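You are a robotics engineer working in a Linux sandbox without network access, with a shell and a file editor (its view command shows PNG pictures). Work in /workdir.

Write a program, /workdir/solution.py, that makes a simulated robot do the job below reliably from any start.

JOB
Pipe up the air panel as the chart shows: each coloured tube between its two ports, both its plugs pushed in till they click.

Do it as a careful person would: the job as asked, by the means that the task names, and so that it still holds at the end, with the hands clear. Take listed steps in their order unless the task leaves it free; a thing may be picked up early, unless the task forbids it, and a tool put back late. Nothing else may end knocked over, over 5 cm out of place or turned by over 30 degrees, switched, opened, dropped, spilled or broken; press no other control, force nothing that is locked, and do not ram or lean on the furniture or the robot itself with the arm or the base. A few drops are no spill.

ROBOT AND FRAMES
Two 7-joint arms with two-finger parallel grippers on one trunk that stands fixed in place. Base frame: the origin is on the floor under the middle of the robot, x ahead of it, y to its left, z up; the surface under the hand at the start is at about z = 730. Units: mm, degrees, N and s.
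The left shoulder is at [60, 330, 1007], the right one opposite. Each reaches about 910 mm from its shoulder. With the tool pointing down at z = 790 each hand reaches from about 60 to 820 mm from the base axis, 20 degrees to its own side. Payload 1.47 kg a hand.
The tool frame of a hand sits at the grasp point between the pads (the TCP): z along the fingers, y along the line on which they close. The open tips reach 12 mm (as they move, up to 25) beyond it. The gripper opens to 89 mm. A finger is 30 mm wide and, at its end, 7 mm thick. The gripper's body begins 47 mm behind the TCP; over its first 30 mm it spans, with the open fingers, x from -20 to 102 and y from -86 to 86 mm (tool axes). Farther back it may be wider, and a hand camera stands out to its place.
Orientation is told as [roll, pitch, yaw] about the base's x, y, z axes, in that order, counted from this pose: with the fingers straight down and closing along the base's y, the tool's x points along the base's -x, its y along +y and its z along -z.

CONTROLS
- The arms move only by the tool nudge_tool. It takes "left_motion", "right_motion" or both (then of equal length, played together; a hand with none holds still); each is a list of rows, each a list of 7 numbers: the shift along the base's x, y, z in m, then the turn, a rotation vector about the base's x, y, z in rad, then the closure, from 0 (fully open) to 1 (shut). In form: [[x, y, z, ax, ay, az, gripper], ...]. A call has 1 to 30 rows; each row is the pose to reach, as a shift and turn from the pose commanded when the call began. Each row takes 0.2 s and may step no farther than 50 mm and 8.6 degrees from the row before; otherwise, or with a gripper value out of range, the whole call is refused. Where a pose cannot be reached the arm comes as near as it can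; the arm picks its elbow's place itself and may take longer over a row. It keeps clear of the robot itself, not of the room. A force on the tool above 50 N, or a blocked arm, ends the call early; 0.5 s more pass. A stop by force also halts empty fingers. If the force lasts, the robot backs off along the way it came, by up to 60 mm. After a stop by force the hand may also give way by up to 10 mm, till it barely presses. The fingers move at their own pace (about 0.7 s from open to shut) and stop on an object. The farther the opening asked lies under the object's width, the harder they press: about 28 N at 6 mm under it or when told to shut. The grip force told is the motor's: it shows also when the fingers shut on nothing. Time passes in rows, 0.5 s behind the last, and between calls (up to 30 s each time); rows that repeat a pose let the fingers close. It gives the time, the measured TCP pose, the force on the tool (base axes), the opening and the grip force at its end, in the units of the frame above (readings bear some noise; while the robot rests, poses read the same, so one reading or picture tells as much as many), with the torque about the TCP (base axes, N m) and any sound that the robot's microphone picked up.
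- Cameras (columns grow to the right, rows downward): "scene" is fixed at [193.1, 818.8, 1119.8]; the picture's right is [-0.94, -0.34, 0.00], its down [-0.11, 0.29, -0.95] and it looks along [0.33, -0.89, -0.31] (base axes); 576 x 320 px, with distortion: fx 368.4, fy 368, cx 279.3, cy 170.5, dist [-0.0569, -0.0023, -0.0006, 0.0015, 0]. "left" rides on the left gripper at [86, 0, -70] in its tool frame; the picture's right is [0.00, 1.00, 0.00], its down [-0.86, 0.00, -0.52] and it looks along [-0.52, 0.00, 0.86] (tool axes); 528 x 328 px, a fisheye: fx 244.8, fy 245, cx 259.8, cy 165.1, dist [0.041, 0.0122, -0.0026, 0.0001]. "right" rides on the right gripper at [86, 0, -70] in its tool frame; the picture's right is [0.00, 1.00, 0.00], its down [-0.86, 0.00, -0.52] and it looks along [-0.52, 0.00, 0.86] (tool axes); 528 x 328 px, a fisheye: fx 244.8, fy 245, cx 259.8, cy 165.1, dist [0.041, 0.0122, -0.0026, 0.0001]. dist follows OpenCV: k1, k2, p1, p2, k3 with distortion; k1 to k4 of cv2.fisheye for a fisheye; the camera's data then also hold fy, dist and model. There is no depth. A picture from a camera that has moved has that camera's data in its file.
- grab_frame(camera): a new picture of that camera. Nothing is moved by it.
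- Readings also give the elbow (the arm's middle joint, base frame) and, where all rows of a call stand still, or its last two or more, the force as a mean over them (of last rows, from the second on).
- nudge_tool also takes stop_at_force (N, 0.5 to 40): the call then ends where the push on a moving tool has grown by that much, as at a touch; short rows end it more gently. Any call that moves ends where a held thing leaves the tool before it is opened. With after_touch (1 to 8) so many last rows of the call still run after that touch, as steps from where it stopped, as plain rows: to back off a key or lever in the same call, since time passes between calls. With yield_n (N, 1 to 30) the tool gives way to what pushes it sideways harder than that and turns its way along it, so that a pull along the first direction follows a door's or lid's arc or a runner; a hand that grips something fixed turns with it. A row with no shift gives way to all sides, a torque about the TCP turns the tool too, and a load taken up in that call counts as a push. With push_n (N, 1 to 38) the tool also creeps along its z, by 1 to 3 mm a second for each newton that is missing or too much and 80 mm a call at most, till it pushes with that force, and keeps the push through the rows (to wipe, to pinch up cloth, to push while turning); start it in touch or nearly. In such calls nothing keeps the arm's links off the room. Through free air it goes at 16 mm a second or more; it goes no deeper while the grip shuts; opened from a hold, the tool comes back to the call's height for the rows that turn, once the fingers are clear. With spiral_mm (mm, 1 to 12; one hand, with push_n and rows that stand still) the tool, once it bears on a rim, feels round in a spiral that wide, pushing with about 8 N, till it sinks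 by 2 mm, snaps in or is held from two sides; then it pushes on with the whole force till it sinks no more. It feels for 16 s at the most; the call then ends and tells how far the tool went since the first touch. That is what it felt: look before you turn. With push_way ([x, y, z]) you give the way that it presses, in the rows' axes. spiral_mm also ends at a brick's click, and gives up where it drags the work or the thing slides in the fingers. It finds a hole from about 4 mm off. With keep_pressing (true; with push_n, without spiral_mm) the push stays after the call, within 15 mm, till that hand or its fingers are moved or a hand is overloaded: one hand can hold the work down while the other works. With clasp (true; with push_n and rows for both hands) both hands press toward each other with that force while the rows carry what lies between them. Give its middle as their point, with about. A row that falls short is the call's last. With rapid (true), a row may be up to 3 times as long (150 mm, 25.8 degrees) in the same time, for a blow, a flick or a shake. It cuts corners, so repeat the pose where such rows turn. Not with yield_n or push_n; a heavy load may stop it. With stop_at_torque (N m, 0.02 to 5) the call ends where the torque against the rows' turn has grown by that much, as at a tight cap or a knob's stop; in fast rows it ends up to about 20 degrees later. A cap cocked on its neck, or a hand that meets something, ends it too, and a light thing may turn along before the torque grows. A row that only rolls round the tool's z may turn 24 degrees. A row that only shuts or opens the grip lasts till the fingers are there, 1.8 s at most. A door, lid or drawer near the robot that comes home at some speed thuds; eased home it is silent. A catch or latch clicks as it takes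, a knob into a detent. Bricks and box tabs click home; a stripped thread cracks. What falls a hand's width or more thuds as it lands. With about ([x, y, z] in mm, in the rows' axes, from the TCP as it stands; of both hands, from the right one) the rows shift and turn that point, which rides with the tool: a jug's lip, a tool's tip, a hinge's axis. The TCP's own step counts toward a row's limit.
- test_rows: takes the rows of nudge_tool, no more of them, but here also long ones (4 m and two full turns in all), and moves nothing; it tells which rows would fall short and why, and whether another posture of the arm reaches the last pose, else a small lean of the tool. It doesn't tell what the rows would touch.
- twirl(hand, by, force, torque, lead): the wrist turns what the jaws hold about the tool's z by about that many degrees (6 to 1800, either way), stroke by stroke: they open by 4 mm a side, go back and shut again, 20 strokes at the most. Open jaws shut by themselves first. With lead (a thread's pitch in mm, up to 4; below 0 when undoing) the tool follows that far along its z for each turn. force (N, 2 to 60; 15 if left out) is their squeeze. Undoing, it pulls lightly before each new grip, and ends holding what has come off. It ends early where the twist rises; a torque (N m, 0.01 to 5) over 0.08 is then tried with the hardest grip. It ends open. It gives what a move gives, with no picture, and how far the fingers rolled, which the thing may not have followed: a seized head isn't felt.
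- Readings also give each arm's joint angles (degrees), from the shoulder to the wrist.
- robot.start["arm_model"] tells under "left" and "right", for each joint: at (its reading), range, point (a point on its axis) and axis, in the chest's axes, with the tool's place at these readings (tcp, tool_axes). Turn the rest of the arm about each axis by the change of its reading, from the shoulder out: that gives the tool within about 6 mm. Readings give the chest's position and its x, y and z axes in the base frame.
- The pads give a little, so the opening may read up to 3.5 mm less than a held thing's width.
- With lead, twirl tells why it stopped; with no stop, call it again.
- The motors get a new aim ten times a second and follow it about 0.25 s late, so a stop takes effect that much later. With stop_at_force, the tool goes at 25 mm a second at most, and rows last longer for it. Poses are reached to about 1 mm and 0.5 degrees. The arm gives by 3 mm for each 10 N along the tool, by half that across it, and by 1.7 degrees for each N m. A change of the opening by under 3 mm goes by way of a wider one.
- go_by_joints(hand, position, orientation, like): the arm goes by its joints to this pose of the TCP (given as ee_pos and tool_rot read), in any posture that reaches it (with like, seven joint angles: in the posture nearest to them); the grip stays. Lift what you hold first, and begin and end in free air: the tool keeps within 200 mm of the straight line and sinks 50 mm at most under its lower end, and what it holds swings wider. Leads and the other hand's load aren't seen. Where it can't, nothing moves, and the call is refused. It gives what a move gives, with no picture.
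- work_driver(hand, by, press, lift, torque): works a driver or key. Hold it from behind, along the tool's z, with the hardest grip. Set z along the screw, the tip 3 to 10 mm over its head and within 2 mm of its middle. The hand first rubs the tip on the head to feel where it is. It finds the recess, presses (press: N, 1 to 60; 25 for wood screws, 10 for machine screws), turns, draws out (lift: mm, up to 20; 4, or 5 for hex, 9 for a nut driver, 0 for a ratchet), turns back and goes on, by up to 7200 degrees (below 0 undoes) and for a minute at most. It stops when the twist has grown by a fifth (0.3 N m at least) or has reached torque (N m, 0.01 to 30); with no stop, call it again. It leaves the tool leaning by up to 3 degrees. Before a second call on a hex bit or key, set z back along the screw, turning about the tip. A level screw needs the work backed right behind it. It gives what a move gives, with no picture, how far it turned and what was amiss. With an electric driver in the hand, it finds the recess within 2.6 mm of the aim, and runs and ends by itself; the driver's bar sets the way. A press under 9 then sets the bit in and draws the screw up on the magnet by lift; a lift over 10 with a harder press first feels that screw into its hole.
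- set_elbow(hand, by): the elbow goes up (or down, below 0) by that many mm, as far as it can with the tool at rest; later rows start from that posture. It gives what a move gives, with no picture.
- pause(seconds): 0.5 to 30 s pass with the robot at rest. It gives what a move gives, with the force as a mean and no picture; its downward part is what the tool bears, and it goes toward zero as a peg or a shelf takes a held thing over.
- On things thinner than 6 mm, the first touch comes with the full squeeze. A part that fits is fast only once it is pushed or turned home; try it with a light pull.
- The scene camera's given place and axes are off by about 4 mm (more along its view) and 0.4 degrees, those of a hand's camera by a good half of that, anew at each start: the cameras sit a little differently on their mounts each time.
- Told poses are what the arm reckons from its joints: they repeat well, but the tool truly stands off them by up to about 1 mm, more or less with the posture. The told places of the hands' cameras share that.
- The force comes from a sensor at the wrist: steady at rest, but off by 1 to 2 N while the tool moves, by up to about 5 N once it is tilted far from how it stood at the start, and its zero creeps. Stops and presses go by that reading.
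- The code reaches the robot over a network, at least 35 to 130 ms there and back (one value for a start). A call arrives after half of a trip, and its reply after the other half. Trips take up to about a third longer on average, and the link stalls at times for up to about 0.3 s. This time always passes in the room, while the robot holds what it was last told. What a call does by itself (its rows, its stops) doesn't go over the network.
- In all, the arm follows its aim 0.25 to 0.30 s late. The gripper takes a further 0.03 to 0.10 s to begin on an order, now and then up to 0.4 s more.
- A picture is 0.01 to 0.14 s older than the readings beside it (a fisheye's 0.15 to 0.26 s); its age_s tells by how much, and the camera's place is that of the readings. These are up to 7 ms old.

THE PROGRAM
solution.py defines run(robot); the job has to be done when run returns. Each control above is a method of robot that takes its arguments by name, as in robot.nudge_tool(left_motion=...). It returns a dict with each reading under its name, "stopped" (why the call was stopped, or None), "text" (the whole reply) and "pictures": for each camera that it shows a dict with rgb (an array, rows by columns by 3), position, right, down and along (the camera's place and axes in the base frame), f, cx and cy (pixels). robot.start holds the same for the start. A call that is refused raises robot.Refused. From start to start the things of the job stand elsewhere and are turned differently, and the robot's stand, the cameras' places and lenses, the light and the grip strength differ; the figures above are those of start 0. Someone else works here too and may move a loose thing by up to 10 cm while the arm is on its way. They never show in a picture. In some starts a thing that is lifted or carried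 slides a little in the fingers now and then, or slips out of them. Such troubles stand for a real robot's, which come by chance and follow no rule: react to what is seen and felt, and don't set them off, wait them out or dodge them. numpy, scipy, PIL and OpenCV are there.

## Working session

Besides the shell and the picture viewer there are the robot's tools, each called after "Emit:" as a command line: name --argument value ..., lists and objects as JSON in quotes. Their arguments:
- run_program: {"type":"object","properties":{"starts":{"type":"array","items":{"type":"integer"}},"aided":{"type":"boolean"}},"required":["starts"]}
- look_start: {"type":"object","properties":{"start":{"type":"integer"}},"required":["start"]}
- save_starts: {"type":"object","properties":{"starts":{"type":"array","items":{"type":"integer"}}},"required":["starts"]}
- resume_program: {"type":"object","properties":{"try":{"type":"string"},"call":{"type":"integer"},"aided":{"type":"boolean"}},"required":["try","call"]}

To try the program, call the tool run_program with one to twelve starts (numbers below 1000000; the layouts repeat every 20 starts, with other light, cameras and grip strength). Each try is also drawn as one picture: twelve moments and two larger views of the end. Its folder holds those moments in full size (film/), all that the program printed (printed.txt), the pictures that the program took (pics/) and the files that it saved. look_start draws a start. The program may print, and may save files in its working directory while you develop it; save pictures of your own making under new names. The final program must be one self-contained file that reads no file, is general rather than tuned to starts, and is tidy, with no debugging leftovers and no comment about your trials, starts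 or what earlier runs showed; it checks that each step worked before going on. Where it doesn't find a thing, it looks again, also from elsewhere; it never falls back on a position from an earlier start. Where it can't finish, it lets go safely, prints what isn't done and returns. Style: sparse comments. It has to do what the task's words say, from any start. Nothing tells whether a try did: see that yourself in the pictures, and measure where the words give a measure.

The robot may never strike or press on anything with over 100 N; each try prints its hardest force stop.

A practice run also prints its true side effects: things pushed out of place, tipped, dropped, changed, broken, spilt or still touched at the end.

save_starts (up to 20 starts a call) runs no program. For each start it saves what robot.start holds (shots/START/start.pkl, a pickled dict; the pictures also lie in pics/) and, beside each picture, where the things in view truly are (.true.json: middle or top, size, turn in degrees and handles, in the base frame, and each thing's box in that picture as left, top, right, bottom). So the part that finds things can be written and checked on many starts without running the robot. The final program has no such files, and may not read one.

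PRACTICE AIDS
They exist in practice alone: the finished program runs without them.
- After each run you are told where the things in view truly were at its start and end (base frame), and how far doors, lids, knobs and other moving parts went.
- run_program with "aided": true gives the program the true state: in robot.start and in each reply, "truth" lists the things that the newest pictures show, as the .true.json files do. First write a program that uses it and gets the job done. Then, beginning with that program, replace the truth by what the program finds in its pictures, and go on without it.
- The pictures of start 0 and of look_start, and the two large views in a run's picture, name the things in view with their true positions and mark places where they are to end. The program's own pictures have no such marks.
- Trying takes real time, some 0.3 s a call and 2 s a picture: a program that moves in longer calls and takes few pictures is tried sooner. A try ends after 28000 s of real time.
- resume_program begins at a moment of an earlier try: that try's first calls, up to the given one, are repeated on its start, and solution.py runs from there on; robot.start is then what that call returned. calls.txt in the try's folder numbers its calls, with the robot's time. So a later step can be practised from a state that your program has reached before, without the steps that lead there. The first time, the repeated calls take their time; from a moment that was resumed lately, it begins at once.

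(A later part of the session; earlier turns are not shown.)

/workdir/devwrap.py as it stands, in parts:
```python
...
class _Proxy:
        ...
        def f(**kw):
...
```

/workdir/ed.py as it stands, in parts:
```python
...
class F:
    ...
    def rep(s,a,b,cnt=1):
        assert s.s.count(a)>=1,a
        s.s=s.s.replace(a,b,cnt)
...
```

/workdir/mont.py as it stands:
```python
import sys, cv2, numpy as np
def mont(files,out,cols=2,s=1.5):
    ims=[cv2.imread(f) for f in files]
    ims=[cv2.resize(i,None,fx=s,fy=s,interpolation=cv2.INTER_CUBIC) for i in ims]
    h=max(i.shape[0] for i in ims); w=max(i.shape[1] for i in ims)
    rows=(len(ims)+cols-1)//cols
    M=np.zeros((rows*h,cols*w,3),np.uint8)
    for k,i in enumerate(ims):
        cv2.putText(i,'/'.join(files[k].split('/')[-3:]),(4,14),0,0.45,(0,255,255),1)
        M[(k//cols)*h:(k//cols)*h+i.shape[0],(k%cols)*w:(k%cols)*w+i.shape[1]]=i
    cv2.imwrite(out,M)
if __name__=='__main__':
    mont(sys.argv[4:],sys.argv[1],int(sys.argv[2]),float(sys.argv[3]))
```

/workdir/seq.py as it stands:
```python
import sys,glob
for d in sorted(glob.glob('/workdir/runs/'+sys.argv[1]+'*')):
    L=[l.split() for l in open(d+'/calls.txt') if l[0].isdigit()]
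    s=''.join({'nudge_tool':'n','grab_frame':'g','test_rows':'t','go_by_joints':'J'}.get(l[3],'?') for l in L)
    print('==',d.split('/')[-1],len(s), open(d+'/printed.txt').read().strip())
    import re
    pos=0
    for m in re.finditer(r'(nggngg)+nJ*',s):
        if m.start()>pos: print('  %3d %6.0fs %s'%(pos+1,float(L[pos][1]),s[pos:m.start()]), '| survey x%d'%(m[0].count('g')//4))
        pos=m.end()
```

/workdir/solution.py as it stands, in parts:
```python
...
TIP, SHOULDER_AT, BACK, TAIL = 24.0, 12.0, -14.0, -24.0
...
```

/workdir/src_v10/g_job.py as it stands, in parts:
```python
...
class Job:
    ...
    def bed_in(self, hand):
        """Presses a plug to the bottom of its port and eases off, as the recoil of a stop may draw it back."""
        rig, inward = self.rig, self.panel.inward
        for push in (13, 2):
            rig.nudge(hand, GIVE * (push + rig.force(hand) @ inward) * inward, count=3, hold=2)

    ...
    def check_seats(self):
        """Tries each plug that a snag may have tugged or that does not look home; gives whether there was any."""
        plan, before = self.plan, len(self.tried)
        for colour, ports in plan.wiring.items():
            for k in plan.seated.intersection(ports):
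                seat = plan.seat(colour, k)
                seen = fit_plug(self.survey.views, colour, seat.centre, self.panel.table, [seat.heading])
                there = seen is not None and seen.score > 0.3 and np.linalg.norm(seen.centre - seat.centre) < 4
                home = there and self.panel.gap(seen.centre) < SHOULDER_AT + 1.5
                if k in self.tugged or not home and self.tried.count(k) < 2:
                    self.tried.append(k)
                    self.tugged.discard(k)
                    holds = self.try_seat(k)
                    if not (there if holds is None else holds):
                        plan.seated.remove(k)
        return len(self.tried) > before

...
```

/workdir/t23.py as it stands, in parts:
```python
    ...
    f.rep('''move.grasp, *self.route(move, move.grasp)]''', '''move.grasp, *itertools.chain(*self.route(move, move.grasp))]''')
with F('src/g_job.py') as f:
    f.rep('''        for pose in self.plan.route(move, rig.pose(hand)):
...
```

Emit:
resume_program --try "037_start458029" --call 327 --aided true

```text
start 458029: the program ran to its end; ended at 713 s after 15 calls; force stops 0; side effects: none; picture: runs/040_start458029/film.png
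truly, at the start (base frame, mm): blue air tube middle [388.0, -21.0, 733.0]; blue plug middle [476.0, 81.0, 736.0], turned -60.0 degrees; blue plug middle [521.0, 3.0, 736.0], turned -60.0 degrees; red air tube middle [288.0, -262.0, 732.0]; red plug middle [412.0, -208.0, 736.0], turned -86.0 degrees; red plug middle [418.0, -298.0, 736.0], turned -86.0 degrees; yellow air tube middle [356.0, 333.0, 734.0]; yellow plug middle [478.0, 376.0, 736.0], turned -91.0 degrees; yellow plug middle [489.0, 289.0, 736.0], turned -92.0 degrees; green air tube middle [323.0, 276.0, 734.0]; green plug middle [449.0, 249.0, 737.0], turned -126.0 degrees; green plug middle [409.0, 162.0, 736.0], turned -123.0 degrees; black air tube middle [399.0, -131.0, 733.0]; black plug middle [507.0, -51.0, 736.0], turned -73.0 degrees; black plug middle [534.0, -137.0, 736.0], turned -73.0 degrees
truly, at the end (base frame, mm): blue air tube middle [469.0, 236.0, 753.0]; blue plug middle [574.0, 380.0, 775.0], turned -89.0 degrees; blue plug middle [574.0, 95.0, 775.0], turned -90.0 degrees; red air tube middle [468.0, 152.0, 756.0]; red plug middle [574.0, 295.0, 775.0], turned -90.0 degrees; red plug middle [574.0, 10.0, 775.0], turned -90.0 degrees; yellow air tube middle [453.0, 112.0, 750.0]; yellow plug middle [574.0, 190.0, 775.0], turned -90.0 degrees; yellow plug middle [574.0, 50.0, 775.0], turned -90.0 degrees; green air tube middle [410.0, -176.0, 744.0]; green plug middle [574.0, -270.0, 774.0], turned 90.0 degrees; green plug middle [433.0, 6.0, 737.0], turned 134.0 degrees; black air tube middle [450.0, -112.0, 752.0]; black plug middle [574.0, -70.0, 775.0], turned -90.0 degrees; black plug middle [574.0, -140.0, 775.0], turned -90.0 degrees; ear defenders middle [860.0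, -500.0, 771.0], turned -78.0 degrees
start [565.4, -270.4, 792.8] [0.1, 0.8, 0.3] F [1.7, 0.9, -3.4] T [-0.1, -0.15, 0.01] w 12.4 snap stopped in row 12 (right hand): the forc | [([572.0, -270.0, 774.0], 90.0, 93)]
open [563.0, -270.5, 794.0] [0.2, 0.1, 0.3] F [-1.4, 0.2, -0.9] T [-0.07, -0.2, 0.0] w 20.4 None  | [([572.0, -270.0, 774.0], 90.0, 92)]
shut [563.0, -270.4, 794.0] [0.3, 0.1, 0.2] F [-1.7, 0.6, -0.9] T [-0.09, -0.22, -0.01] w 12.8 None  | [([572.0, -270.0, 774.0], 89.0, 92)]
bed 13 [564.5, -270.3, 794.1] [0.2, 0.5, 0.3] F [-10.9, -0.1, 2.5] T [-0.1, -0.13, -0.01] w 12.8 None  | [([574.0, -270.0, 774.0], 90.0, 92)]
bed 20 [564.8, -270.3, 794.2] [0.1, 1.1, 0.3] F [-19.7, -1.4, 7.6] T [-0.13, 0.0, -0.05] w 12.4 None  | [([574.0, -270.0, 774.0], 90.0, 91)]
bed 2 [564.4, -270.4, 793.9] [0.3, 0.2, 0.2] F [-2.0, 0.5, -1.3] T [-0.08, -0.15, 0.0] w 12.4 None  | [([574.0, -270.0, 774.0], 90.0, 92)]
open [564.4, -270.4, 793.9] [0.3, 0.2, 0.2] F [-1.3, 0.4, -1.2] T [-0.1, -0.19, 0.0] w 24.4 None  | [([574.0, -270.0, 774.0], 90.0, 92)]
rise [564.2, -270.4, 879.0] [0.3, 0.2, 0.2] F [-1.4, 0.2, -1.3] T [-0.07, -0.2, 0.0] w 24.4 None  | [([574.0, -270.0, 774.0], 90.0, 92)]
```

```bash
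cd /workdir && cp sol_v10.py solution.py; d=runs/$(ls -t runs | head -1); echo $d; cat $d/printed.txt; grep -h -A3 "snap" runs/02*/log.txt 2>/dev/null | cut -c1-130 | head -40
```

```text
runs/040_start458029
start [565.4, -270.4, 792.8] [0.1, 0.8, 0.3] F [1.7, 0.9, -3.4] T [-0.1, -0.15, 0.01] w 12.4 snap stopped in row 12 (right hand): the forc | [([572.0, -270.0, 774.0], 90.0, 93)]
open [563.0, -270.5, 794.0] [0.2, 0.1, 0.3] F [-1.4, 0.2, -0.9] T [-0.07, -0.2, 0.0] w 20.4 None  | [([572.0, -270.0, 774.0], 90.0, 92)]
shut [563.0, -270.4, 794.0] [0.3, 0.1, 0.2] F [-1.7, 0.6, -0.9] T [-0.09, -0.22, -0.01] w 12.8 None  | [([572.0, -270.0, 774.0], 89.0, 92)]
bed 13 [564.5, -270.3, 794.1] [0.2, 0.5, 0.3] F [-10.9, -0.1, 2.5] T [-0.1, -0.13, -0.01] w 12.8 None  | [([574.0, -270.0, 774.0], 90.0, 92)]
bed 20 [564.8, -270.3, 794.2] [0.1, 1.1, 0.3] F [-19.7, -1.4, 7.6] T [-0.13, 0.0, -0.05] w 12.4 None  | [([574.0, -270.0, 774.0], 90.0, 91)]
bed 2 [564.4, -270.4, 793.9] [0.3, 0.2, 0.2] F [-2.0, 0.5, -1.3] T [-0.08, -0.15, 0.0] w 12.4 None  | [([574.0, -270.0, 774.0], 90.0, 92)]
open [564.4, -270.4, 793.9] [0.3, 0.2, 0.2] F [-1.3, 0.4, -1.2] T [-0.1, -0.19, 0.0] w 24.4 None  | [([574.0, -270.0, 774.0], 90.0, 92)]
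rise [564.2, -270.4, 879.0] [0.3, 0.2, 0.2] F [-1.4, 0.2, -1.3] T [-0.07, -0.2, 0.0] w 24.4 None  | [([574.0, -270.0, 774.0], 90.0, 92)]
    #70 t=1094 l [569.8, 190.8, 795.1] [0.2, 0.8, 0.1] F [-13.3, 2.8, 2.9] w 12.8 j [-45, 76, -125] snap  
    #71 t=1096 l [569.8, 190.8, 795.1] [0.2, 0.8, 0.1] F [-13.3, 2.9, 3.0] w 12.8 j [-45, 76, -125]   
    #72 t=1097 l [569.6, 190.9, 794.9] [0.0, 0.3, 0.2] F [0.0, -0.4, -2.6] w 12.8 j [-46, 76, -124]   
  insert -> True 
--
    #28 t=724 l [517.8, 294.3, 795.4] [0.1, 0.2, -0.1] F [-0.2, 0.9, 0.0] w 12.8 j [-59, 65, -144] snap stopped in row 13 (left ha
   TRUTH click [([445.0, -10.0, 737.0], 54.0, 90), ([524.0, 295.0, 775.0], 90.0, 91)]
    #30 t=726 l [518.0, 294.2, 795.6] [0.3, 0.9, -0.1] F [-13.5, 2.6, 6.9] w 12.8 j [-58, 64, -144]   
    #31 t=727 l [517.8, 294.3, 795.4] [0.2, 0.4, -0.1] F [-3.5, 2.0, 2.2] w 12.8 j [-58, 65, -144]   
--
    #62 t=771 l [517.4, 9.3, 794.9] [0.4, 0.6, -0.1] F [-0.4, 0.7, 0.9] w 12.8 j [-7, 49, -119] snap stopped in row 14 (left hand)
   TRUTH click [([524.0, 10.0, 775.0], 90.0, 90), ([524.0, 295.0, 775.0], 90.0, 91)]
    #64 t=772 l [517.6, 9.2, 795.1] [0.8, 1.0, -0.1] F [-11.4, 5.2, 5.5] w 12.8 j [-7, 49, -120]   
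    #65 t=774 l [517.5, 9.3, 795.0] [0.5, 0.8, -0.1] F [-4.2, 2.3, 2.2] w 12.8 j [-7, 49, -119]   
--
    #77 t=616 r [566.1, -270.3, 793.0] [0.0, 1.0, 0.1] F [5.8, 3.2, -2.6] w 12.8 j [-58, 79, -131] snap stopped in row 12 (right h
    #78 t=618 r [567.4, -270.2, 793.3] [-0.2, 1.7, 0.0] F [-12.9, 0.0, 2.8] w 12.8 j [-57, 79, -131]   
    #79 t=619 r [567.2, -270.3, 793.1] [0.1, 1.2, -0.1] F [0.6, 3.3, -2.4] w 12.8 j [-57, 79, -131]   
  insert -> True 
```

```bash
cd /workdir && cat > t25.py <<'EOF'
from ed import F
with F('src/g_job.py') as f:
    f.rep('for push in (13, 2):', 'for push in (13, 22, 3):')
    f.rep('< SHOULDER_AT + 1.5', '< SHOULDER_AT + 0.5')
EOF
PYTHONPATH=. python t25.py && diff -r src_v10 src; ./build.sh final && rm -rf src_v11 && cp -r src src_v11 && cp solution.py sol_v11.py && md5sum solution.py
```

```text
diff -r src_v10/g_job.py src/g_job.py
199c199
<         for push in (13, 2):
---
>         for push in (13, 22, 3):
263c263
<                 home = there and self.panel.gap(seen.centre) < SHOULDER_AT + 1.5
---
>                 home = there and self.panel.gap(seen.centre) < SHOULDER_AT + 0.5
1362 solution.py
b6749fced52fa62f9fc72379f72c2f2b  solution.py
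```

Emit:
run_program --starts '[436809,547919,658023,769130,870240,981351,192478,203593,314602,425714,536825,647936]' --aided false

```text
start 436809: the program ran to its end; ended at 800 s after 378 calls; force stops 0; side effects: none; picture: runs/041_start436809/film.png
truly, at the start (base frame, mm): blue air tube middle [388.0, -21.0, 733.0]; blue plug middle [476.0, 81.0, 736.0], turned -60.0 degrees; blue plug middle [521.0, 3.0, 736.0], turned -60.0 degrees; red air tube middle [288.0, -262.0, 732.0]; red plug middle [412.0, -208.0, 736.0], turned -86.0 degrees; red plug middle [418.0, -298.0, 736.0], turned -86.0 degrees; yellow air tube middle [356.0, 333.0, 734.0]; yellow plug middle [478.0, 376.0, 736.0], turned -91.0 degrees; yellow plug middle [489.0, 289.0, 736.0], turned -92.0 degrees; green air tube middle [323.0, 276.0, 734.0]; green plug middle [449.0, 249.0, 737.0], turned -126.0 degrees; green plug middle [409.0, 162.0, 736.0], turned -123.0 degrees; black air tube middle [399.0, -131.0, 733.0]; black plug middle [507.0, -51.0, 736.0], turned -73.0 degrees; black plug middle [534.0, -137.0, 736.0], turned -73.0 degrees
truly, at the end (base frame, mm): blue air tube middle [469.0, 236.0, 753.0]; blue plug middle [574.0, 380.0, 775.0], turned -90.0 degrees; blue plug middle [574.0, 95.0, 775.0], turned -90.0 degrees; red air tube middle [468.0, 152.0, 756.0]; red plug middle [574.0, 295.0, 775.0], turned -90.0 degrees; red plug middle [574.0, 10.0, 775.0], turned -90.0 degrees; yellow air tube middle [453.0, 112.0, 749.0]; yellow plug middle [574.0, 190.0, 775.0], turned -90.0 degrees; yellow plug middle [574.0, 50.0, 775.0], turned -90.0 degrees; green air tube middle [461.0, -151.0, 756.0]; green plug middle [574.0, -270.0,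 775.0], turned 90.0 degrees; green plug middle [574.0, -30.0, 775.0], turned 90.0 degrees; black air tube middle [450.0, -107.0, 751.0]; black plug middle [574.0, -70.0, 775.0], turned -90.0 degrees; black plug middle [574.0, -140.0, 775.0], turned -90.0 degrees

start 547919: the program ran to its end; ended at 813 s after 384 calls; force stops 0; side effects: none; picture: runs/041_start547919/film.png
truly, at the start (base frame, mm): blue air tube middle [449.0, 32.0, 733.0]; blue plug middle [552.0, 119.0, 736.0], turned -69.0 degrees; blue plug middle [584.0, 35.0, 736.0], turned -69.0 degrees; red air tube middle [406.0, -220.0, 733.0]; red plug middle [532.0, -172.0, 736.0], turned -89.0 degrees; red plug middle [534.0, -262.0, 736.0], turned -89.0 degrees; yellow air tube middle [492.0, 500.0, 733.0]; yellow plug middle [627.0, 493.0, 736.0], turned -112.0 degrees; yellow plug middle [593.0, 410.0, 736.0], turned -112.0 degrees; green air tube middle [413.0, 167.0, 733.0]; green plug middle [510.0, 261.0, 736.0], turned -65.0 degrees; green plug middle [547.0, 180.0, 736.0], turned -65.0 degrees; black air tube middle [502.0, -122.0, 736.0]; black plug middle [603.0, -39.0, 736.0], turned -68.0 degrees; black plug middle [637.0, -122.0, 736.0], turned -68.0 degrees
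truly, at the end (base frame, mm): blue air tube middle [569.0, 288.0, 753.0]; blue plug middle [674.0, 430.0, 775.0], turned -90.0 degrees; blue plug middle [674.0, 145.0, 775.0], turned -90.0 degrees; red air tube middle [568.0, 201.0, 755.0]; red plug middle [674.0, 345.0, 775.0], turned -90.0 degrees; red plug middle [674.0, 60.0, 774.0], turned -91.0 degrees; yellow air tube middle [552.0, 169.0, 749.0]; yellow plug middle [674.0, 240.0, 775.0], turned -90.0 degrees; yellow plug middle [674.0, 100.0, 775.0], turned -90.0 degrees; green air tube middle [562.0, -99.0, 751.0]; green plug middle [674.0, 20.0, 775.0], turned -90.0 degrees; green plug middle [674.0, -220.0, 775.0], turned -90.0 degrees; black air tube middle [552.0, -49.0, 752.0]; black plug middle [674.0, -20.0, 775.0], turned -90.0 degrees; black plug middle [674.0, -90.0, 775.0], turned -90.0 degrees

start 658023: the program ran to its end; ended at 822 s after 379 calls; force stops 0; side effects: none; picture: runs/041_start658023/film.png
truly, at the start (base frame, mm): blue air tube middle [330.0, -32.0, 734.0]; blue plug middle [456.0, 9.0, 736.0], turned -86.0 degrees; blue plug middle [460.0, -79.0, 736.0], turned -96.0 degrees; red air tube middle [286.0, -315.0, 732.0]; red plug middle [393.0, -233.0, 736.0], turned -72.0 degrees; red plug middle [421.0, -318.0, 736.0], turned -72.0 degrees; yellow air tube middle [363.0, 329.0, 733.0]; yellow plug middle [498.0, 337.0, 736.0], turned -106.0 degrees; yellow plug middle [474.0, 251.0, 736.0], turned -106.0 degrees; green air tube middle [270.0, 51.0, 733.0]; green plug middle [370.0, 157.0, 736.0], turned -52.0 degrees; green plug middle [391.0, 69.0, 736.0], turned -59.0 degrees; black air tube middle [397.0, -61.0, 733.0]; black plug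 middle [535.0, -72.0, 736.0], turned -112.0 degrees; black plug middle [491.0, -153.0, 736.0], turned -111.0 degrees
truly, at the end (base frame, mm): blue air tube middle [468.0, 190.0, 759.0]; blue plug middle [574.0, 45.0, 775.0], turned 90.0 degrees; blue plug middle [574.0, 330.0, 775.0], turned 90.0 degrees; red air tube middle [468.0, 101.0, 756.0]; red plug middle [574.0, 245.0, 775.0], turned -90.0 degrees; red plug middle [574.0, -40.0, 775.0], turned -90.0 degrees; yellow air tube middle [452.0, 75.0, 750.0]; yellow plug middle [574.0, 140.0, 775.0], turned -90.0 degrees; yellow plug middle [574.0, 0.0, 775.0], turned -90.0 degrees; green air tube middle [460.0, -201.0, 755.0]; green plug middle [574.0, -80.0, 775.0], turned -90.0 degrees; green plug middle [574.0, -320.0, 775.0], turned -90.0 degrees; black air tube middle [451.0, -158.0, 750.0]; black plug middle [574.0, -120.0, 775.0], turned -90.0 degrees; black plug middle [574.0, -190.0, 775.0], turned -90.0 degrees

start 769130: the program ran to its end; ended at 801 s after 376 calls; force stops 0; side effects: none; picture: runs/041_start769130/film.png
truly, at the start (base frame, mm): blue air tube middle [334.0, 22.0, 733.0]; blue plug middle [448.0, 91.0, 736.0], turned -83.0 degrees; blue plug middle [469.0, 3.0, 736.0], turned -79.0 degrees; red air tube middle [265.0, -154.0, 733.0]; red plug middle [385.0, -91.0, 736.0], turned -81.0 degrees; red plug middle [398.0, -180.0, 736.0], turned -81.0 degrees; yellow air tube middle [351.0, 560.0, 733.0]; yellow plug middle [485.0, 544.0, 736.0], turned -116.0 degrees; yellow plug middle [445.0, 463.0, 736.0], turned -116.0 degrees; green air tube middle [341.0, 362.0, 733.0]; green plug middle [476.0, 364.0, 736.0], turned -108.0 degrees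; green plug middle [447.0, 279.0, 736.0], turned -108.0 degrees; black air tube middle [262.0, 6.0, 733.0]; black plug middle [389.0, 52.0, 736.0], turned -90.0 degrees; black plug middle [389.0, -38.0, 736.0], turned -90.0 degrees
truly, at the end (base frame, mm): blue air tube middle [419.0, 334.0, 752.0]; blue plug middle [524.0, 480.0, 775.0], turned -90.0 degrees; blue plug middle [524.0, 195.0, 775.0], turned -90.0 degrees; red air tube middle [418.0, 252.0, 755.0]; red plug middle [524.0, 395.0, 775.0], turned -90.0 degrees; red plug middle [524.0, 110.0, 775.0], turned -90.0 degrees; yellow air tube middle [402.0, 216.0, 749.0]; yellow plug middle [524.0, 290.0, 775.0], turned -90.0 degrees; yellow plug middle [524.0, 150.0, 775.0], turned -90.0 degrees; green air tube middle [411.0, -56.0, 755.0]; green plug middle [524.0, -170.0, 775.0], turned 90.0 degrees; green plug middle [524.0, 70.0, 775.0], turned 90.0 degrees; black air tube middle [400.0, -11.0, 752.0]; black plug middle [524.0, 30.0, 775.0], turned -90.0 degrees; black plug middle [524.0, -40.0, 775.0], turned -90.0 degrees

start 870240: the program ran to its end; ended at 736 s after 346 calls; force stops 0; side effects: none; picture: runs/041_start870240/film.png
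truly, at the start (base frame, mm): blue air tube middle [421.0, 26.0, 735.0]; blue plug middle [547.0, 61.0, 736.0], turned -92.0 degrees; blue plug middle [551.0, -22.0, 737.0], turned -92.0 degrees; red air tube middle [456.0, -377.0, 733.0]; red plug middle [556.0, -286.0, 736.0], turned -67.0 degrees; red plug middle [591.0, -369.0, 736.0], turned -67.0 degrees; yellow air tube middle [310.0, 295.0, 730.0]; yellow plug middle [430.0, 355.0, 736.0], turned -82.0 degrees; yellow plug middle [442.0, 268.0, 736.0], turned -82.0 degrees; green air tube middle [458.0, 32.0, 734.0]; green plug middle [561.0, 123.0, 736.0], turned -67.0 degrees; green plug middle [591.0, 37.0, 736.0], turned -68.0 degrees; black air tube middle [421.0, -185.0, 733.0]; black plug middle [501.0, -77.0, 736.0], turned -56.0 degrees; black plug middle [552.0, -152.0, 736.0], turned -56.0 degrees
truly, at the end (base frame, mm): blue air tube middle [520.0, 184.0, 751.0]; blue plug middle [624.0, 330.0, 775.0], turned -90.0 degrees; blue plug middle [624.0, 45.0, 775.0], turned -90.0 degrees; red air tube middle [518.0, 102.0, 757.0]; red plug middle [624.0, 245.0, 775.0], turned -90.0 degrees; red plug middle [624.0, -40.0, 775.0], turned -90.0 degrees; yellow air tube middle [502.0, 77.0, 751.0]; yellow plug middle [624.0, 140.0, 775.0], turned -90.0 degrees; yellow plug middle [624.0, 0.0, 775.0], turned -90.0 degrees; green air tube middle [512.0, -197.0, 752.0]; green plug middle [624.0, -80.0, 775.0], turned -90.0 degrees; green plug middle [624.0, -320.0, 775.0], turned -90.0 degrees; black air tube middle [508.0, -185.0, 753.0]; black plug middle [624.0, -120.0, 775.0], turned -90.0 degrees; black plug middle [624.0, -190.0, 775.0], turned -90.0 degrees

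start 981351: the program ran to its end; ended at 960 s after 438 calls; force stops 0; side effects: none; picture: runs/041_start981351/film.png
truly, at the start (base frame, mm): blue air tube middle [358.0, -100.0, 734.0]; blue plug middle [468.0, -22.0, 736.0], turned -74.0 degrees; blue plug middle [492.0, -109.0, 736.0], turned -76.0 degrees; red air tube middle [306.0, -169.0, 735.0]; red plug middle [425.0, -105.0, 736.0], turned -81.0 degrees; red plug middle [440.0, -194.0, 736.0], turned -81.0 degrees; yellow air tube middle [398.0, 283.0, 733.0]; yellow plug middle [530.0, 311.0, 736.0], turned -98.0 degrees; yellow plug middle [519.0, 221.0, 736.0], turned -97.0 degrees; green air tube middle [299.0, 187.0, 733.0]; green plug middle [431.0, 214.0, 736.0], turned -98.0 degrees; green plug middle [419.0, 125.0, 736.0], turned -98.0 degrees; black air tube middle [352.0, -93.0, 735.0]; black plug middle [488.0, -68.0, 736.0], turned -99.0 degrees; black plug middle [467.0, -159.0, 736.0], turned -97.0 degrees
truly, at the end (base frame, mm): blue air tube middle [471.0, 239.0, 756.0]; blue plug middle [574.0, 95.0, 775.0], turned 90.0 degrees; blue plug middle [574.0, 380.0, 775.0], turned 90.0 degrees; red air tube middle [468.0, 152.0, 755.0]; red plug middle [574.0, 295.0, 775.0], turned -90.0 degrees; red plug middle [574.0, 10.0, 775.0], turned -90.0 degrees; yellow air tube middle [452.0, 124.0, 749.0]; yellow plug middle [574.0, 190.0, 775.0], turned -90.0 degrees; yellow plug middle [574.0, 50.0, 775.0], turned -90.0 degrees; green air tube middle [461.0, -153.0, 754.0]; green plug middle [574.0, -270.0, 775.0], turned 90.0 degrees; green plug middle [574.0, -30.0, 775.0], turned 90.0 degrees; black air tube middle [454.0, -80.0, 751.0]; black plug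 middle [574.0, -70.0, 775.0], turned -90.0 degrees; black plug middle [574.0, -140.0, 775.0], turned -90.0 degrees

start 192478: the program ran to its end; ended at 1009 s after 458 calls; force stops 0; side effects: none; picture: runs/041_start192478/film.png
truly, at the start (base frame, mm): blue air tube middle [441.0, -1.0, 733.0]; blue plug middle [537.0, 94.0, 736.0], turned -65.0 degrees; blue plug middle [576.0, 13.0, 736.0], turned -65.0 degrees; red air tube middle [315.0, -154.0, 730.0]; red plug middle [434.0, -91.0, 737.0], turned -81.0 degrees; red plug middle [447.0, -179.0, 736.0], turned -82.0 degrees; yellow air tube middle [433.0, 360.0, 733.0]; yellow plug middle [549.0, 430.0, 736.0], turned -78.0 degrees; yellow plug middle [567.0, 342.0, 736.0], turned -78.0 degrees; green air tube middle [457.0, 230.0, 733.0]; green plug middle [585.0, 273.0, 736.0], turned -91.0 degrees; green plug middle [584.0, 183.0, 736.0], turned -91.0 degrees; black air tube middle [390.0, -71.0, 735.0]; black plug middle [456.0, 35.0, 736.0], turned -56.0 degrees; black plug middle [506.0, -40.0, 736.0], turned -56.0 degrees
truly, at the end (base frame, mm): blue air tube middle [521.0, 232.0, 749.0]; blue plug middle [624.0, 380.0, 775.0], turned -90.0 degrees; blue plug middle [624.0, 95.0, 775.0], turned -90.0 degrees; red air tube middle [519.0, 148.0, 753.0]; red plug middle [624.0, 295.0, 775.0], turned -89.0 degrees; red plug middle [624.0, 10.0, 774.0], turned -90.0 degrees; yellow air tube middle [501.0, 123.0, 752.0]; yellow plug middle [624.0, 190.0, 775.0], turned -90.0 degrees; yellow plug middle [624.0, 50.0, 775.0], turned -90.0 degrees; green air tube middle [512.0, -154.0, 750.0]; green plug middle [624.0, -30.0, 775.0], turned -90.0 degrees; green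 plug middle [624.0, -270.0, 775.0], turned -90.0 degrees; black air tube middle [514.0, -116.0, 751.0]; black plug middle [624.0, -70.0, 775.0], turned -90.0 degrees; black plug middle [624.0, -140.0, 775.0], turned -90.0 degrees

start 203593: the program ran to its end; ended at 820 s after 385 calls; force stops 0; side effects: none; picture: runs/041_start203593/film.png
truly, at the start (base frame, mm): blue air tube middle [332.0, -37.0, 733.0]; blue plug middle [431.0, 56.0, 736.0], turned -66.0 degrees; blue plug middle [467.0, -26.0, 736.0], turned -66.0 degrees; red air tube middle [264.0, -220.0, 733.0]; red plug middle [369.0, -136.0, 736.0], turned -71.0 degrees; red plug middle [399.0, -221.0, 736.0], turned -71.0 degrees; yellow air tube middle [290.0, 309.0, 734.0]; yellow plug middle [398.0, 391.0, 736.0], turned -72.0 degrees; yellow plug middle [426.0, 306.0, 737.0], turned -73.0 degrees; green air tube middle [366.0, 242.0, 733.0]; green plug middle [495.0, 283.0, 736.0], turned -92.0 degrees; green plug middle [492.0, 193.0, 736.0], turned -92.0 degrees; black air tube middle [253.0, -41.0, 733.0]; black plug middle [358.0, 41.0, 736.0], turned -76.0 degrees; black plug middle [388.0, -42.0, 736.0], turned -68.0 degrees
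truly, at the end (base frame, mm): blue air tube middle [420.0, 238.0, 751.0]; blue plug middle [524.0, 380.0, 775.0], turned -90.0 degrees; blue plug middle [524.0, 95.0, 775.0], turned -90.0 degrees; red air tube middle [419.0, 153.0, 757.0]; red plug middle [524.0, 10.0, 774.0], turned 90.0 degrees; red plug middle [524.0, 295.0, 775.0], turned 90.0 degrees; yellow air tube middle [401.0, 125.0, 751.0]; yellow plug middle [524.0, 190.0, 775.0], turned -90.0 degrees; yellow plug middle [524.0, 50.0, 775.0], turned -90.0 degrees; green air tube middle [411.0, -146.0, 753.0]; green plug middle [524.0, -30.0, 775.0], turned -90.0 degrees; green plug middle [524.0, -270.0, 775.0], turned -90.0 degrees; black air tube middle [401.0, -102.0, 749.0]; black plug middle [524.0, -70.0, 775.0], turned -90.0 degrees; black plug middle [524.0, -140.0, 775.0], turned -90.0 degrees

start 314602: the program ran to its end; ended at 750 s after 346 calls; force stops 0; side effects: none; picture: runs/041_start314602/film.png
truly, at the start (base frame, mm): blue air tube middle [393.0, -11.0, 736.0]; blue plug middle [527.0, -15.0, 736.0], turned -113.0 degrees; blue plug middle [492.0, -98.0, 736.0], turned -113.0 degrees; red air tube middle [269.0, -387.0, 731.0]; red plug middle [381.0, -312.0, 736.0], turned -76.0 degrees; red plug middle [403.0, -399.0, 736.0], turned -76.0 degrees; yellow air tube middle [362.0, 148.0, 733.0]; yellow plug middle [479.0, 202.0, 736.0], turned -83.0 degrees; yellow plug middle [498.0, 113.0, 736.0], turned -83.0 degrees; green air tube middle [307.0, 27.0, 733.0]; green plug middle [392.0, 145.0, 737.0], turned -54.0 degrees; green plug middle [446.0, 26.0, 736.0], turned -68.0 degrees; black air tube middle [323.0, -203.0, 733.0]; black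 plug middle [454.0, -169.0, 736.0], turned -95.0 degrees; black plug middle [446.0, -259.0, 736.0], turned -95.0 degrees
truly, at the end (base frame, mm): blue air tube middle [470.0, 136.0, 754.0]; blue plug middle [574.0, 280.0, 775.0], turned -90.0 degrees; blue plug middle [574.0, -5.0, 775.0], turned -90.0 degrees; red air tube middle [468.0, 52.0, 755.0]; red plug middle [574.0, 195.0, 775.0], turned -90.0 degrees; red plug middle [574.0, -90.0, 775.0], turned -90.0 degrees; yellow air tube middle [454.0, 29.0, 748.0]; yellow plug middle [574.0, 90.0, 775.0], turned -90.0 degrees; yellow plug middle [574.0, -50.0, 775.0], turned -90.0 degrees; green air tube middle [460.0, -249.0, 755.0]; green plug middle [574.0, -130.0, 775.0], turned -90.0 degrees; green plug middle [574.0, -370.0, 775.0], turned -90.0 degrees; black air tube middle [451.0, -213.0, 750.0]; black plug middle [574.0, -170.0, 775.0], turned -90.0 degrees; black plug middle [574.0, -240.0, 775.0], turned -90.0 degrees

start 425714: the program ran to its end; ended at 747 s after 352 calls; force stops 0; side effects: none; picture: runs/041_start425714/film.png
truly, at the start (base frame, mm): blue air tube middle [499.0, 1.0, 733.0]; blue plug middle [631.0, 26.0, 736.0], turned -99.0 degrees; blue plug middle [618.0, -63.0, 736.0], turned -99.0 degrees; red air tube middle [457.0, -312.0, 733.0]; red plug middle [578.0, -253.0, 736.0], turned -84.0 degrees; red plug middle [588.0, -343.0, 736.0], turned -84.0 degrees; yellow air tube middle [441.0, 170.0, 734.0]; yellow plug middle [551.0, 247.0, 736.0], turned -76.0 degrees; yellow plug middle [576.0, 162.0, 736.0], turned -77.0 degrees; green air tube middle [386.0, 64.0, 734.0]; green plug middle [512.0, 93.0, 736.0], turned -101.0 degrees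; green plug middle [512.0, 4.0, 736.0], turned -93.0 degrees; black air tube middle [416.0, -157.0, 733.0]; black plug middle [540.0, -103.0, 736.0], turned -86.0 degrees; black plug middle [546.0, -193.0, 736.0], turned -86.0 degrees
truly, at the end (base frame, mm): blue air tube middle [569.0, 187.0, 752.0]; blue plug middle [674.0, 330.0, 775.0], turned -90.0 degrees; blue plug middle [674.0, 45.0, 775.0], turned -91.0 degrees; red air tube middle [568.0, 102.0, 755.0]; red plug middle [674.0, 245.0, 775.0], turned -90.0 degrees; red plug middle [674.0, -40.0, 775.0], turned -90.0 degrees; yellow air tube middle [553.0, 76.0, 748.0]; yellow plug middle [674.0, 140.0, 775.0], turned -90.0 degrees; yellow plug middle [674.0, 0.0, 775.0], turned -90.0 degrees; green air tube middle [561.0, -200.0, 751.0]; green plug middle [674.0, -80.0, 775.0], turned -90.0 degrees; green plug middle [674.0, -320.0, 775.0], turned -90.0 degrees; black air tube middle [550.0, -159.0, 752.0]; black plug middle [674.0, -120.0, 775.0], turned -90.0 degrees; black plug middle [674.0, -190.0, 775.0], turned -90.0 degrees

start 536825: the program ran to its end; ended at 742 s after 347 calls; force stops 0; side effects: none; picture: runs/041_start536825/film.png
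truly, at the start (base frame, mm): blue air tube middle [316.0, 137.0, 733.0]; blue plug middle [444.0, 181.0, 736.0], turned -90.0 degrees; blue plug middle [443.0, 91.0, 736.0], turned -90.0 degrees; red air tube middle [269.0, -217.0, 733.0]; red plug middle [373.0, -131.0, 736.0], turned -69.0 degrees; red plug middle [404.0, -215.0, 736.0], turned -69.0 degrees; yellow air tube middle [338.0, 483.0, 733.0]; yellow plug middle [471.0, 507.0, 736.0], turned -99.0 degrees; yellow plug middle [457.0, 418.0, 736.0], turned -99.0 degrees; green air tube middle [269.0, 283.0, 733.0]; green plug middle [401.0, 313.0, 736.0], turned -97.0 degrees; green plug middle [391.0, 224.0, 736.0], turned -97.0 degrees; black air tube middle [260.0, 25.0, 733.0]; black plug middle [350.0, 126.0, 737.0], turned -61.0 degrees; black plug middle [394.0, 47.0, 736.0], turned -61.0 degrees; tube chart middle [785.0, 65.0, 863.0], turned -96.0 degrees
truly, at the end (base frame, mm): blue air tube middle [419.0, 337.0, 753.0]; blue plug middle [524.0, 480.0, 775.0], turned -90.0 degrees; blue plug middle [524.0, 195.0, 775.0], turned -90.0 degrees; red air tube middle [418.0, 251.0, 756.0]; red plug middle [524.0, 395.0, 775.0], turned -90.0 degrees; red plug middle [524.0, 110.0, 775.0], turned -90.0 degrees; yellow air tube middle [402.0, 220.0, 749.0]; yellow plug middle [524.0, 290.0, 775.0], turned -90.0 degrees; yellow plug middle [524.0, 150.0, 775.0], turned -90.0 degrees; green air tube middle [411.0, -49.0, 755.0]; green plug middle [524.0, 70.0, 775.0], turned -90.0 degrees; green plug middle [524.0, -170.0, 775.0], turned -90.0 degrees; black air tube middle [400.0, -12.0, 750.0]; black plug middle [524.0, 30.0, 775.0], turned -90.0 degrees; black plug middle [524.0, -40.0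, 775.0], turned -90.0 degrees

start 647936: the program ran to its end; ended at 892 s after 393 calls; force stops 0; side effects: none; picture: runs/041_start647936/film.png
truly, at the start (base frame, mm): blue air tube middle [295.0, 122.0, 735.0]; blue plug middle [424.0, 126.0, 736.0], turned -106.0 degrees; blue plug middle [411.0, 47.0, 736.0], turned -107.0 degrees; red air tube middle [290.0, -128.0, 733.0]; red plug middle [408.0, -61.0, 736.0], turned -80.0 degrees; red plug middle [424.0, -150.0, 736.0], turned -80.0 degrees; yellow air tube middle [314.0, 332.0, 733.0]; yellow plug middle [401.0, 435.0, 736.0], turned -60.0 degrees; yellow plug middle [447.0, 358.0, 736.0], turned -60.0 degrees; green air tube middle [319.0, 207.0, 734.0]; green plug middle [439.0, 271.0, 736.0], turned -82.0 degrees; green plug middle [449.0, 183.0, 736.0], turned -83.0 degrees; black air tube middle [323.0, 40.0, 733.0]; black plug middle [445.0, 94.0, 736.0], turned -92.0 degrees; black plug middle [454.0, 4.0, 736.0], turned -86.0 degrees
truly, at the end (base frame, mm): blue air tube middle [419.0, 287.0, 754.0]; blue plug middle [524.0, 430.0, 775.0], turned -90.0 degrees; blue plug middle [524.0, 145.0, 775.0], turned -90.0 degrees; red air tube middle [419.0, 203.0, 755.0]; red plug middle [524.0, 345.0, 775.0], turned -90.0 degrees; red plug middle [524.0, 60.0, 775.0], turned -90.0 degrees; yellow air tube middle [402.0, 168.0, 749.0]; yellow plug middle [524.0, 240.0, 775.0], turned -90.0 degrees; yellow plug middle [524.0, 100.0, 775.0], turned -90.0 degrees; green air tube middle [411.0, -107.0, 754.0]; green plug middle [524.0, 20.0, 775.0], turned -90.0 degrees; green plug middle [524.0, -220.0, 775.0], turned -90.0 degrees; black air tube middle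 [401.0, -64.0, 750.0]; black plug middle [524.0, -20.0, 775.0], turned -90.0 degrees; black plug middle [524.0, -90.0, 775.0], turned -90.0 degrees
```

```bash
cd /workdir; md5sum solution.py runs/041_start647936/solution.py; for d in runs/041_*; do echo -n "$(wc -c < $d/printed.txt) "; done; echo; python seq.py 041 | grep -v -E ' t+ngngn{12}gn{9,10} | t+ngngn{8}gn{9,10} |nJJgg|ggnJ?ng'; F=""; for d in runs/041_*; do F="$F $(ls $d/pics/*_left.png | sort -V | tail -1)"; done; python mont.py v/a.png 3 1.0 $F
```

```text
b6749fced52fa62f9fc72379f72c2f2b  solution.py
b6749fced52fa62f9fc72379f72c2f2b  runs/041_start647936/solution.py
0 0 0 0 0 0 0 0 0 0 0 0 
== 041_start192478 458 
  103    222s tngngnnnnnnnnn | survey x1
  124    271s tngngnnnnnnnnnnnngnnnnngnnnnnnnnn | survey x1
  164    362s tngngnnnnnnnngnnnnngnnnnnnnnn | survey x1
  266    564s tngngnnnnnnnnnnnnnnn | survey x1
  426    945s nnnnnnnnnnnnnnnnnnnnnnnnnn | survey x1
== 041_start203593 385 
  153    309s tngngnnnnnnnnnnnngnnnnngnnnnnnnnnn | survey x1
  301    633s tnnnnnnnnnnnn | survey x1
== 041_start314602 346 
== 041_start425714 352 
   90    176s tngngnnnnnnnnnnnngnnnnngnnnnnnnnnn | survey x1
== 041_start436809 378 
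  282    601s tnnnnnnnnnnnn | survey x3
== 041_start536825 347 
== 041_start547919 384 
  290    594s tngngnnnnnnnnnnnnnnn | survey x1
== 041_start647936 393 
   59    125s tnnnnnnnnnnnn | survey x1
  310    699s tnnnnnnnnnnnn | survey x1
== 041_start658023 379 
   25     41s tngngnnnnnnnnnnnngnnnnngnnnnnnnnn | survey x1
  295    628s tnnnnnnnnnnnn | survey x1
== 041_start769130 376 
  127    278s tngngnnnnnnnngnnnnngnnnnnnnnnn | survey x1
  293    612s tnnnnnnnnnnnn | survey x1
== 041_start870240 346 
== 041_start981351 438 
  251    533s tnnnnnnnnnnnn | survey x1
  335    714s tnnnnnnnnnnnn | survey x1
  355    771s tnnnnnnnnnnnn | survey x1
```

View /workdir/v/a.png

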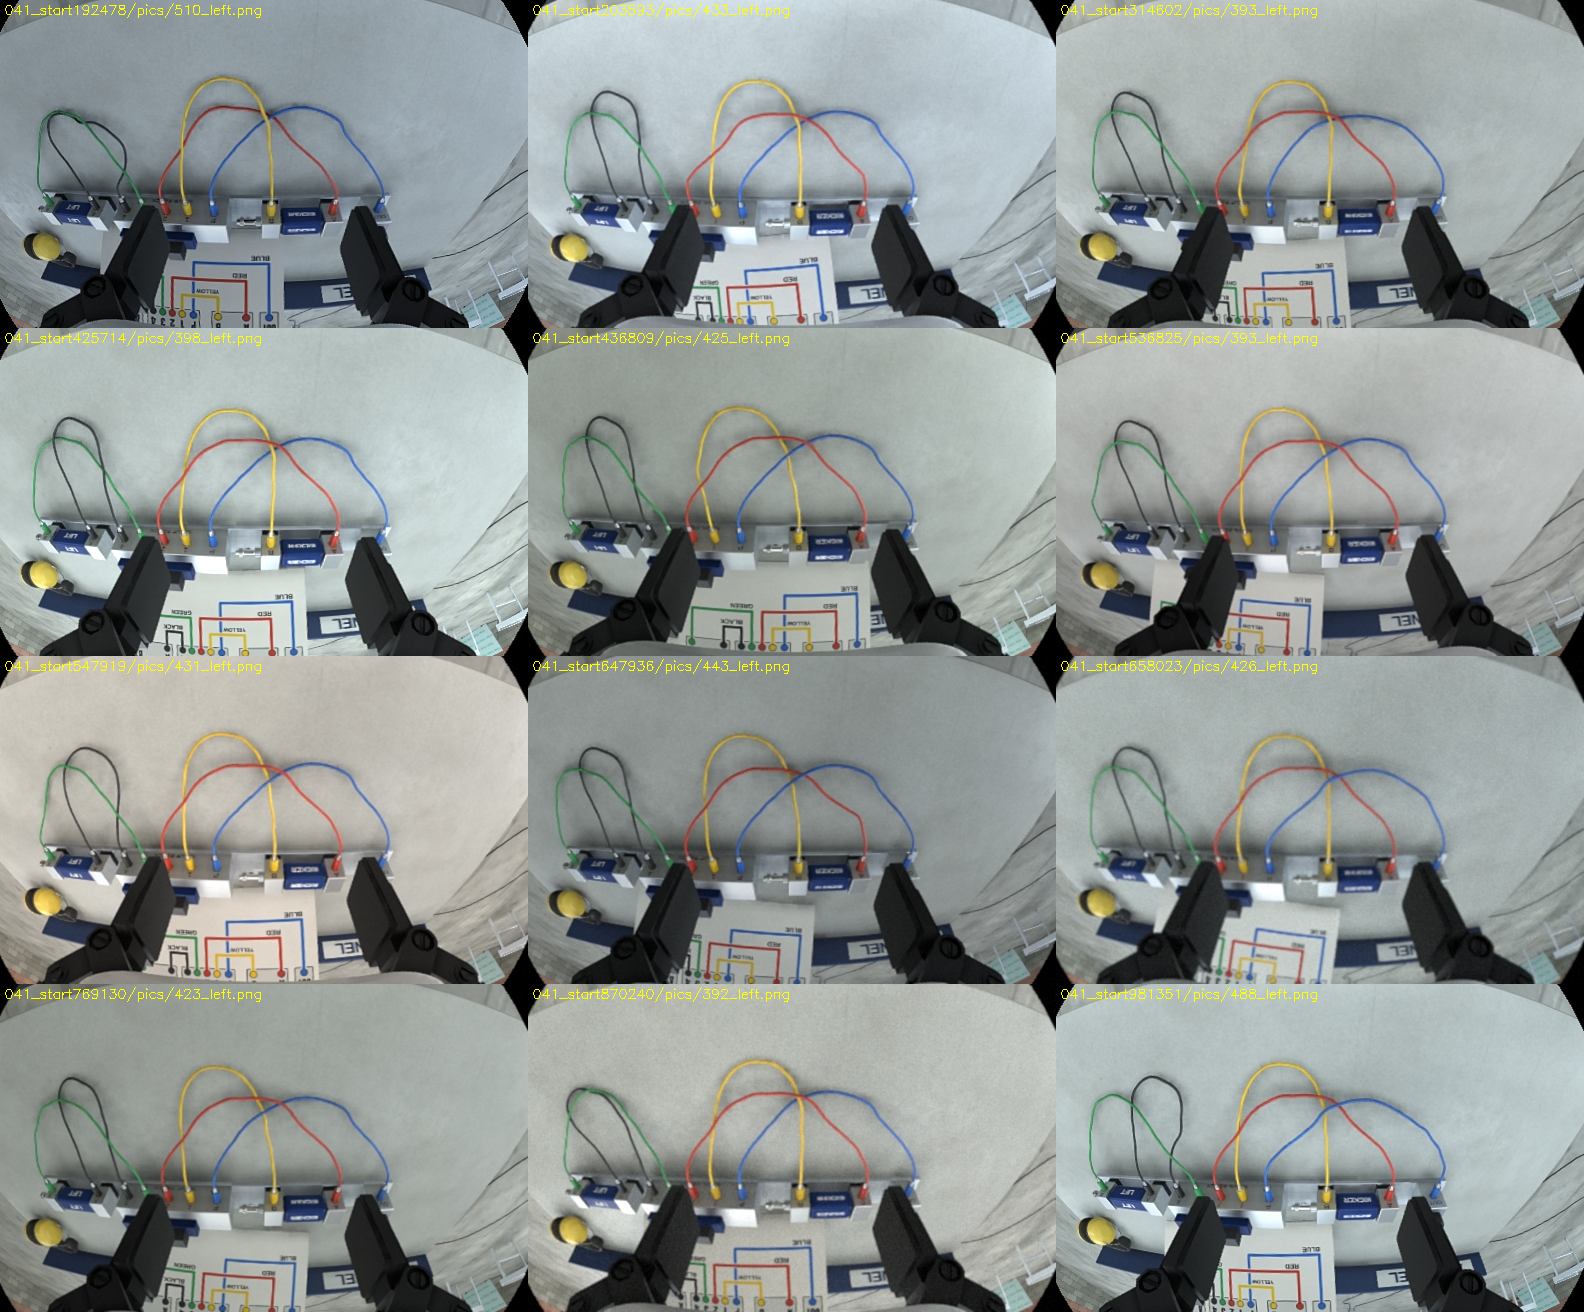

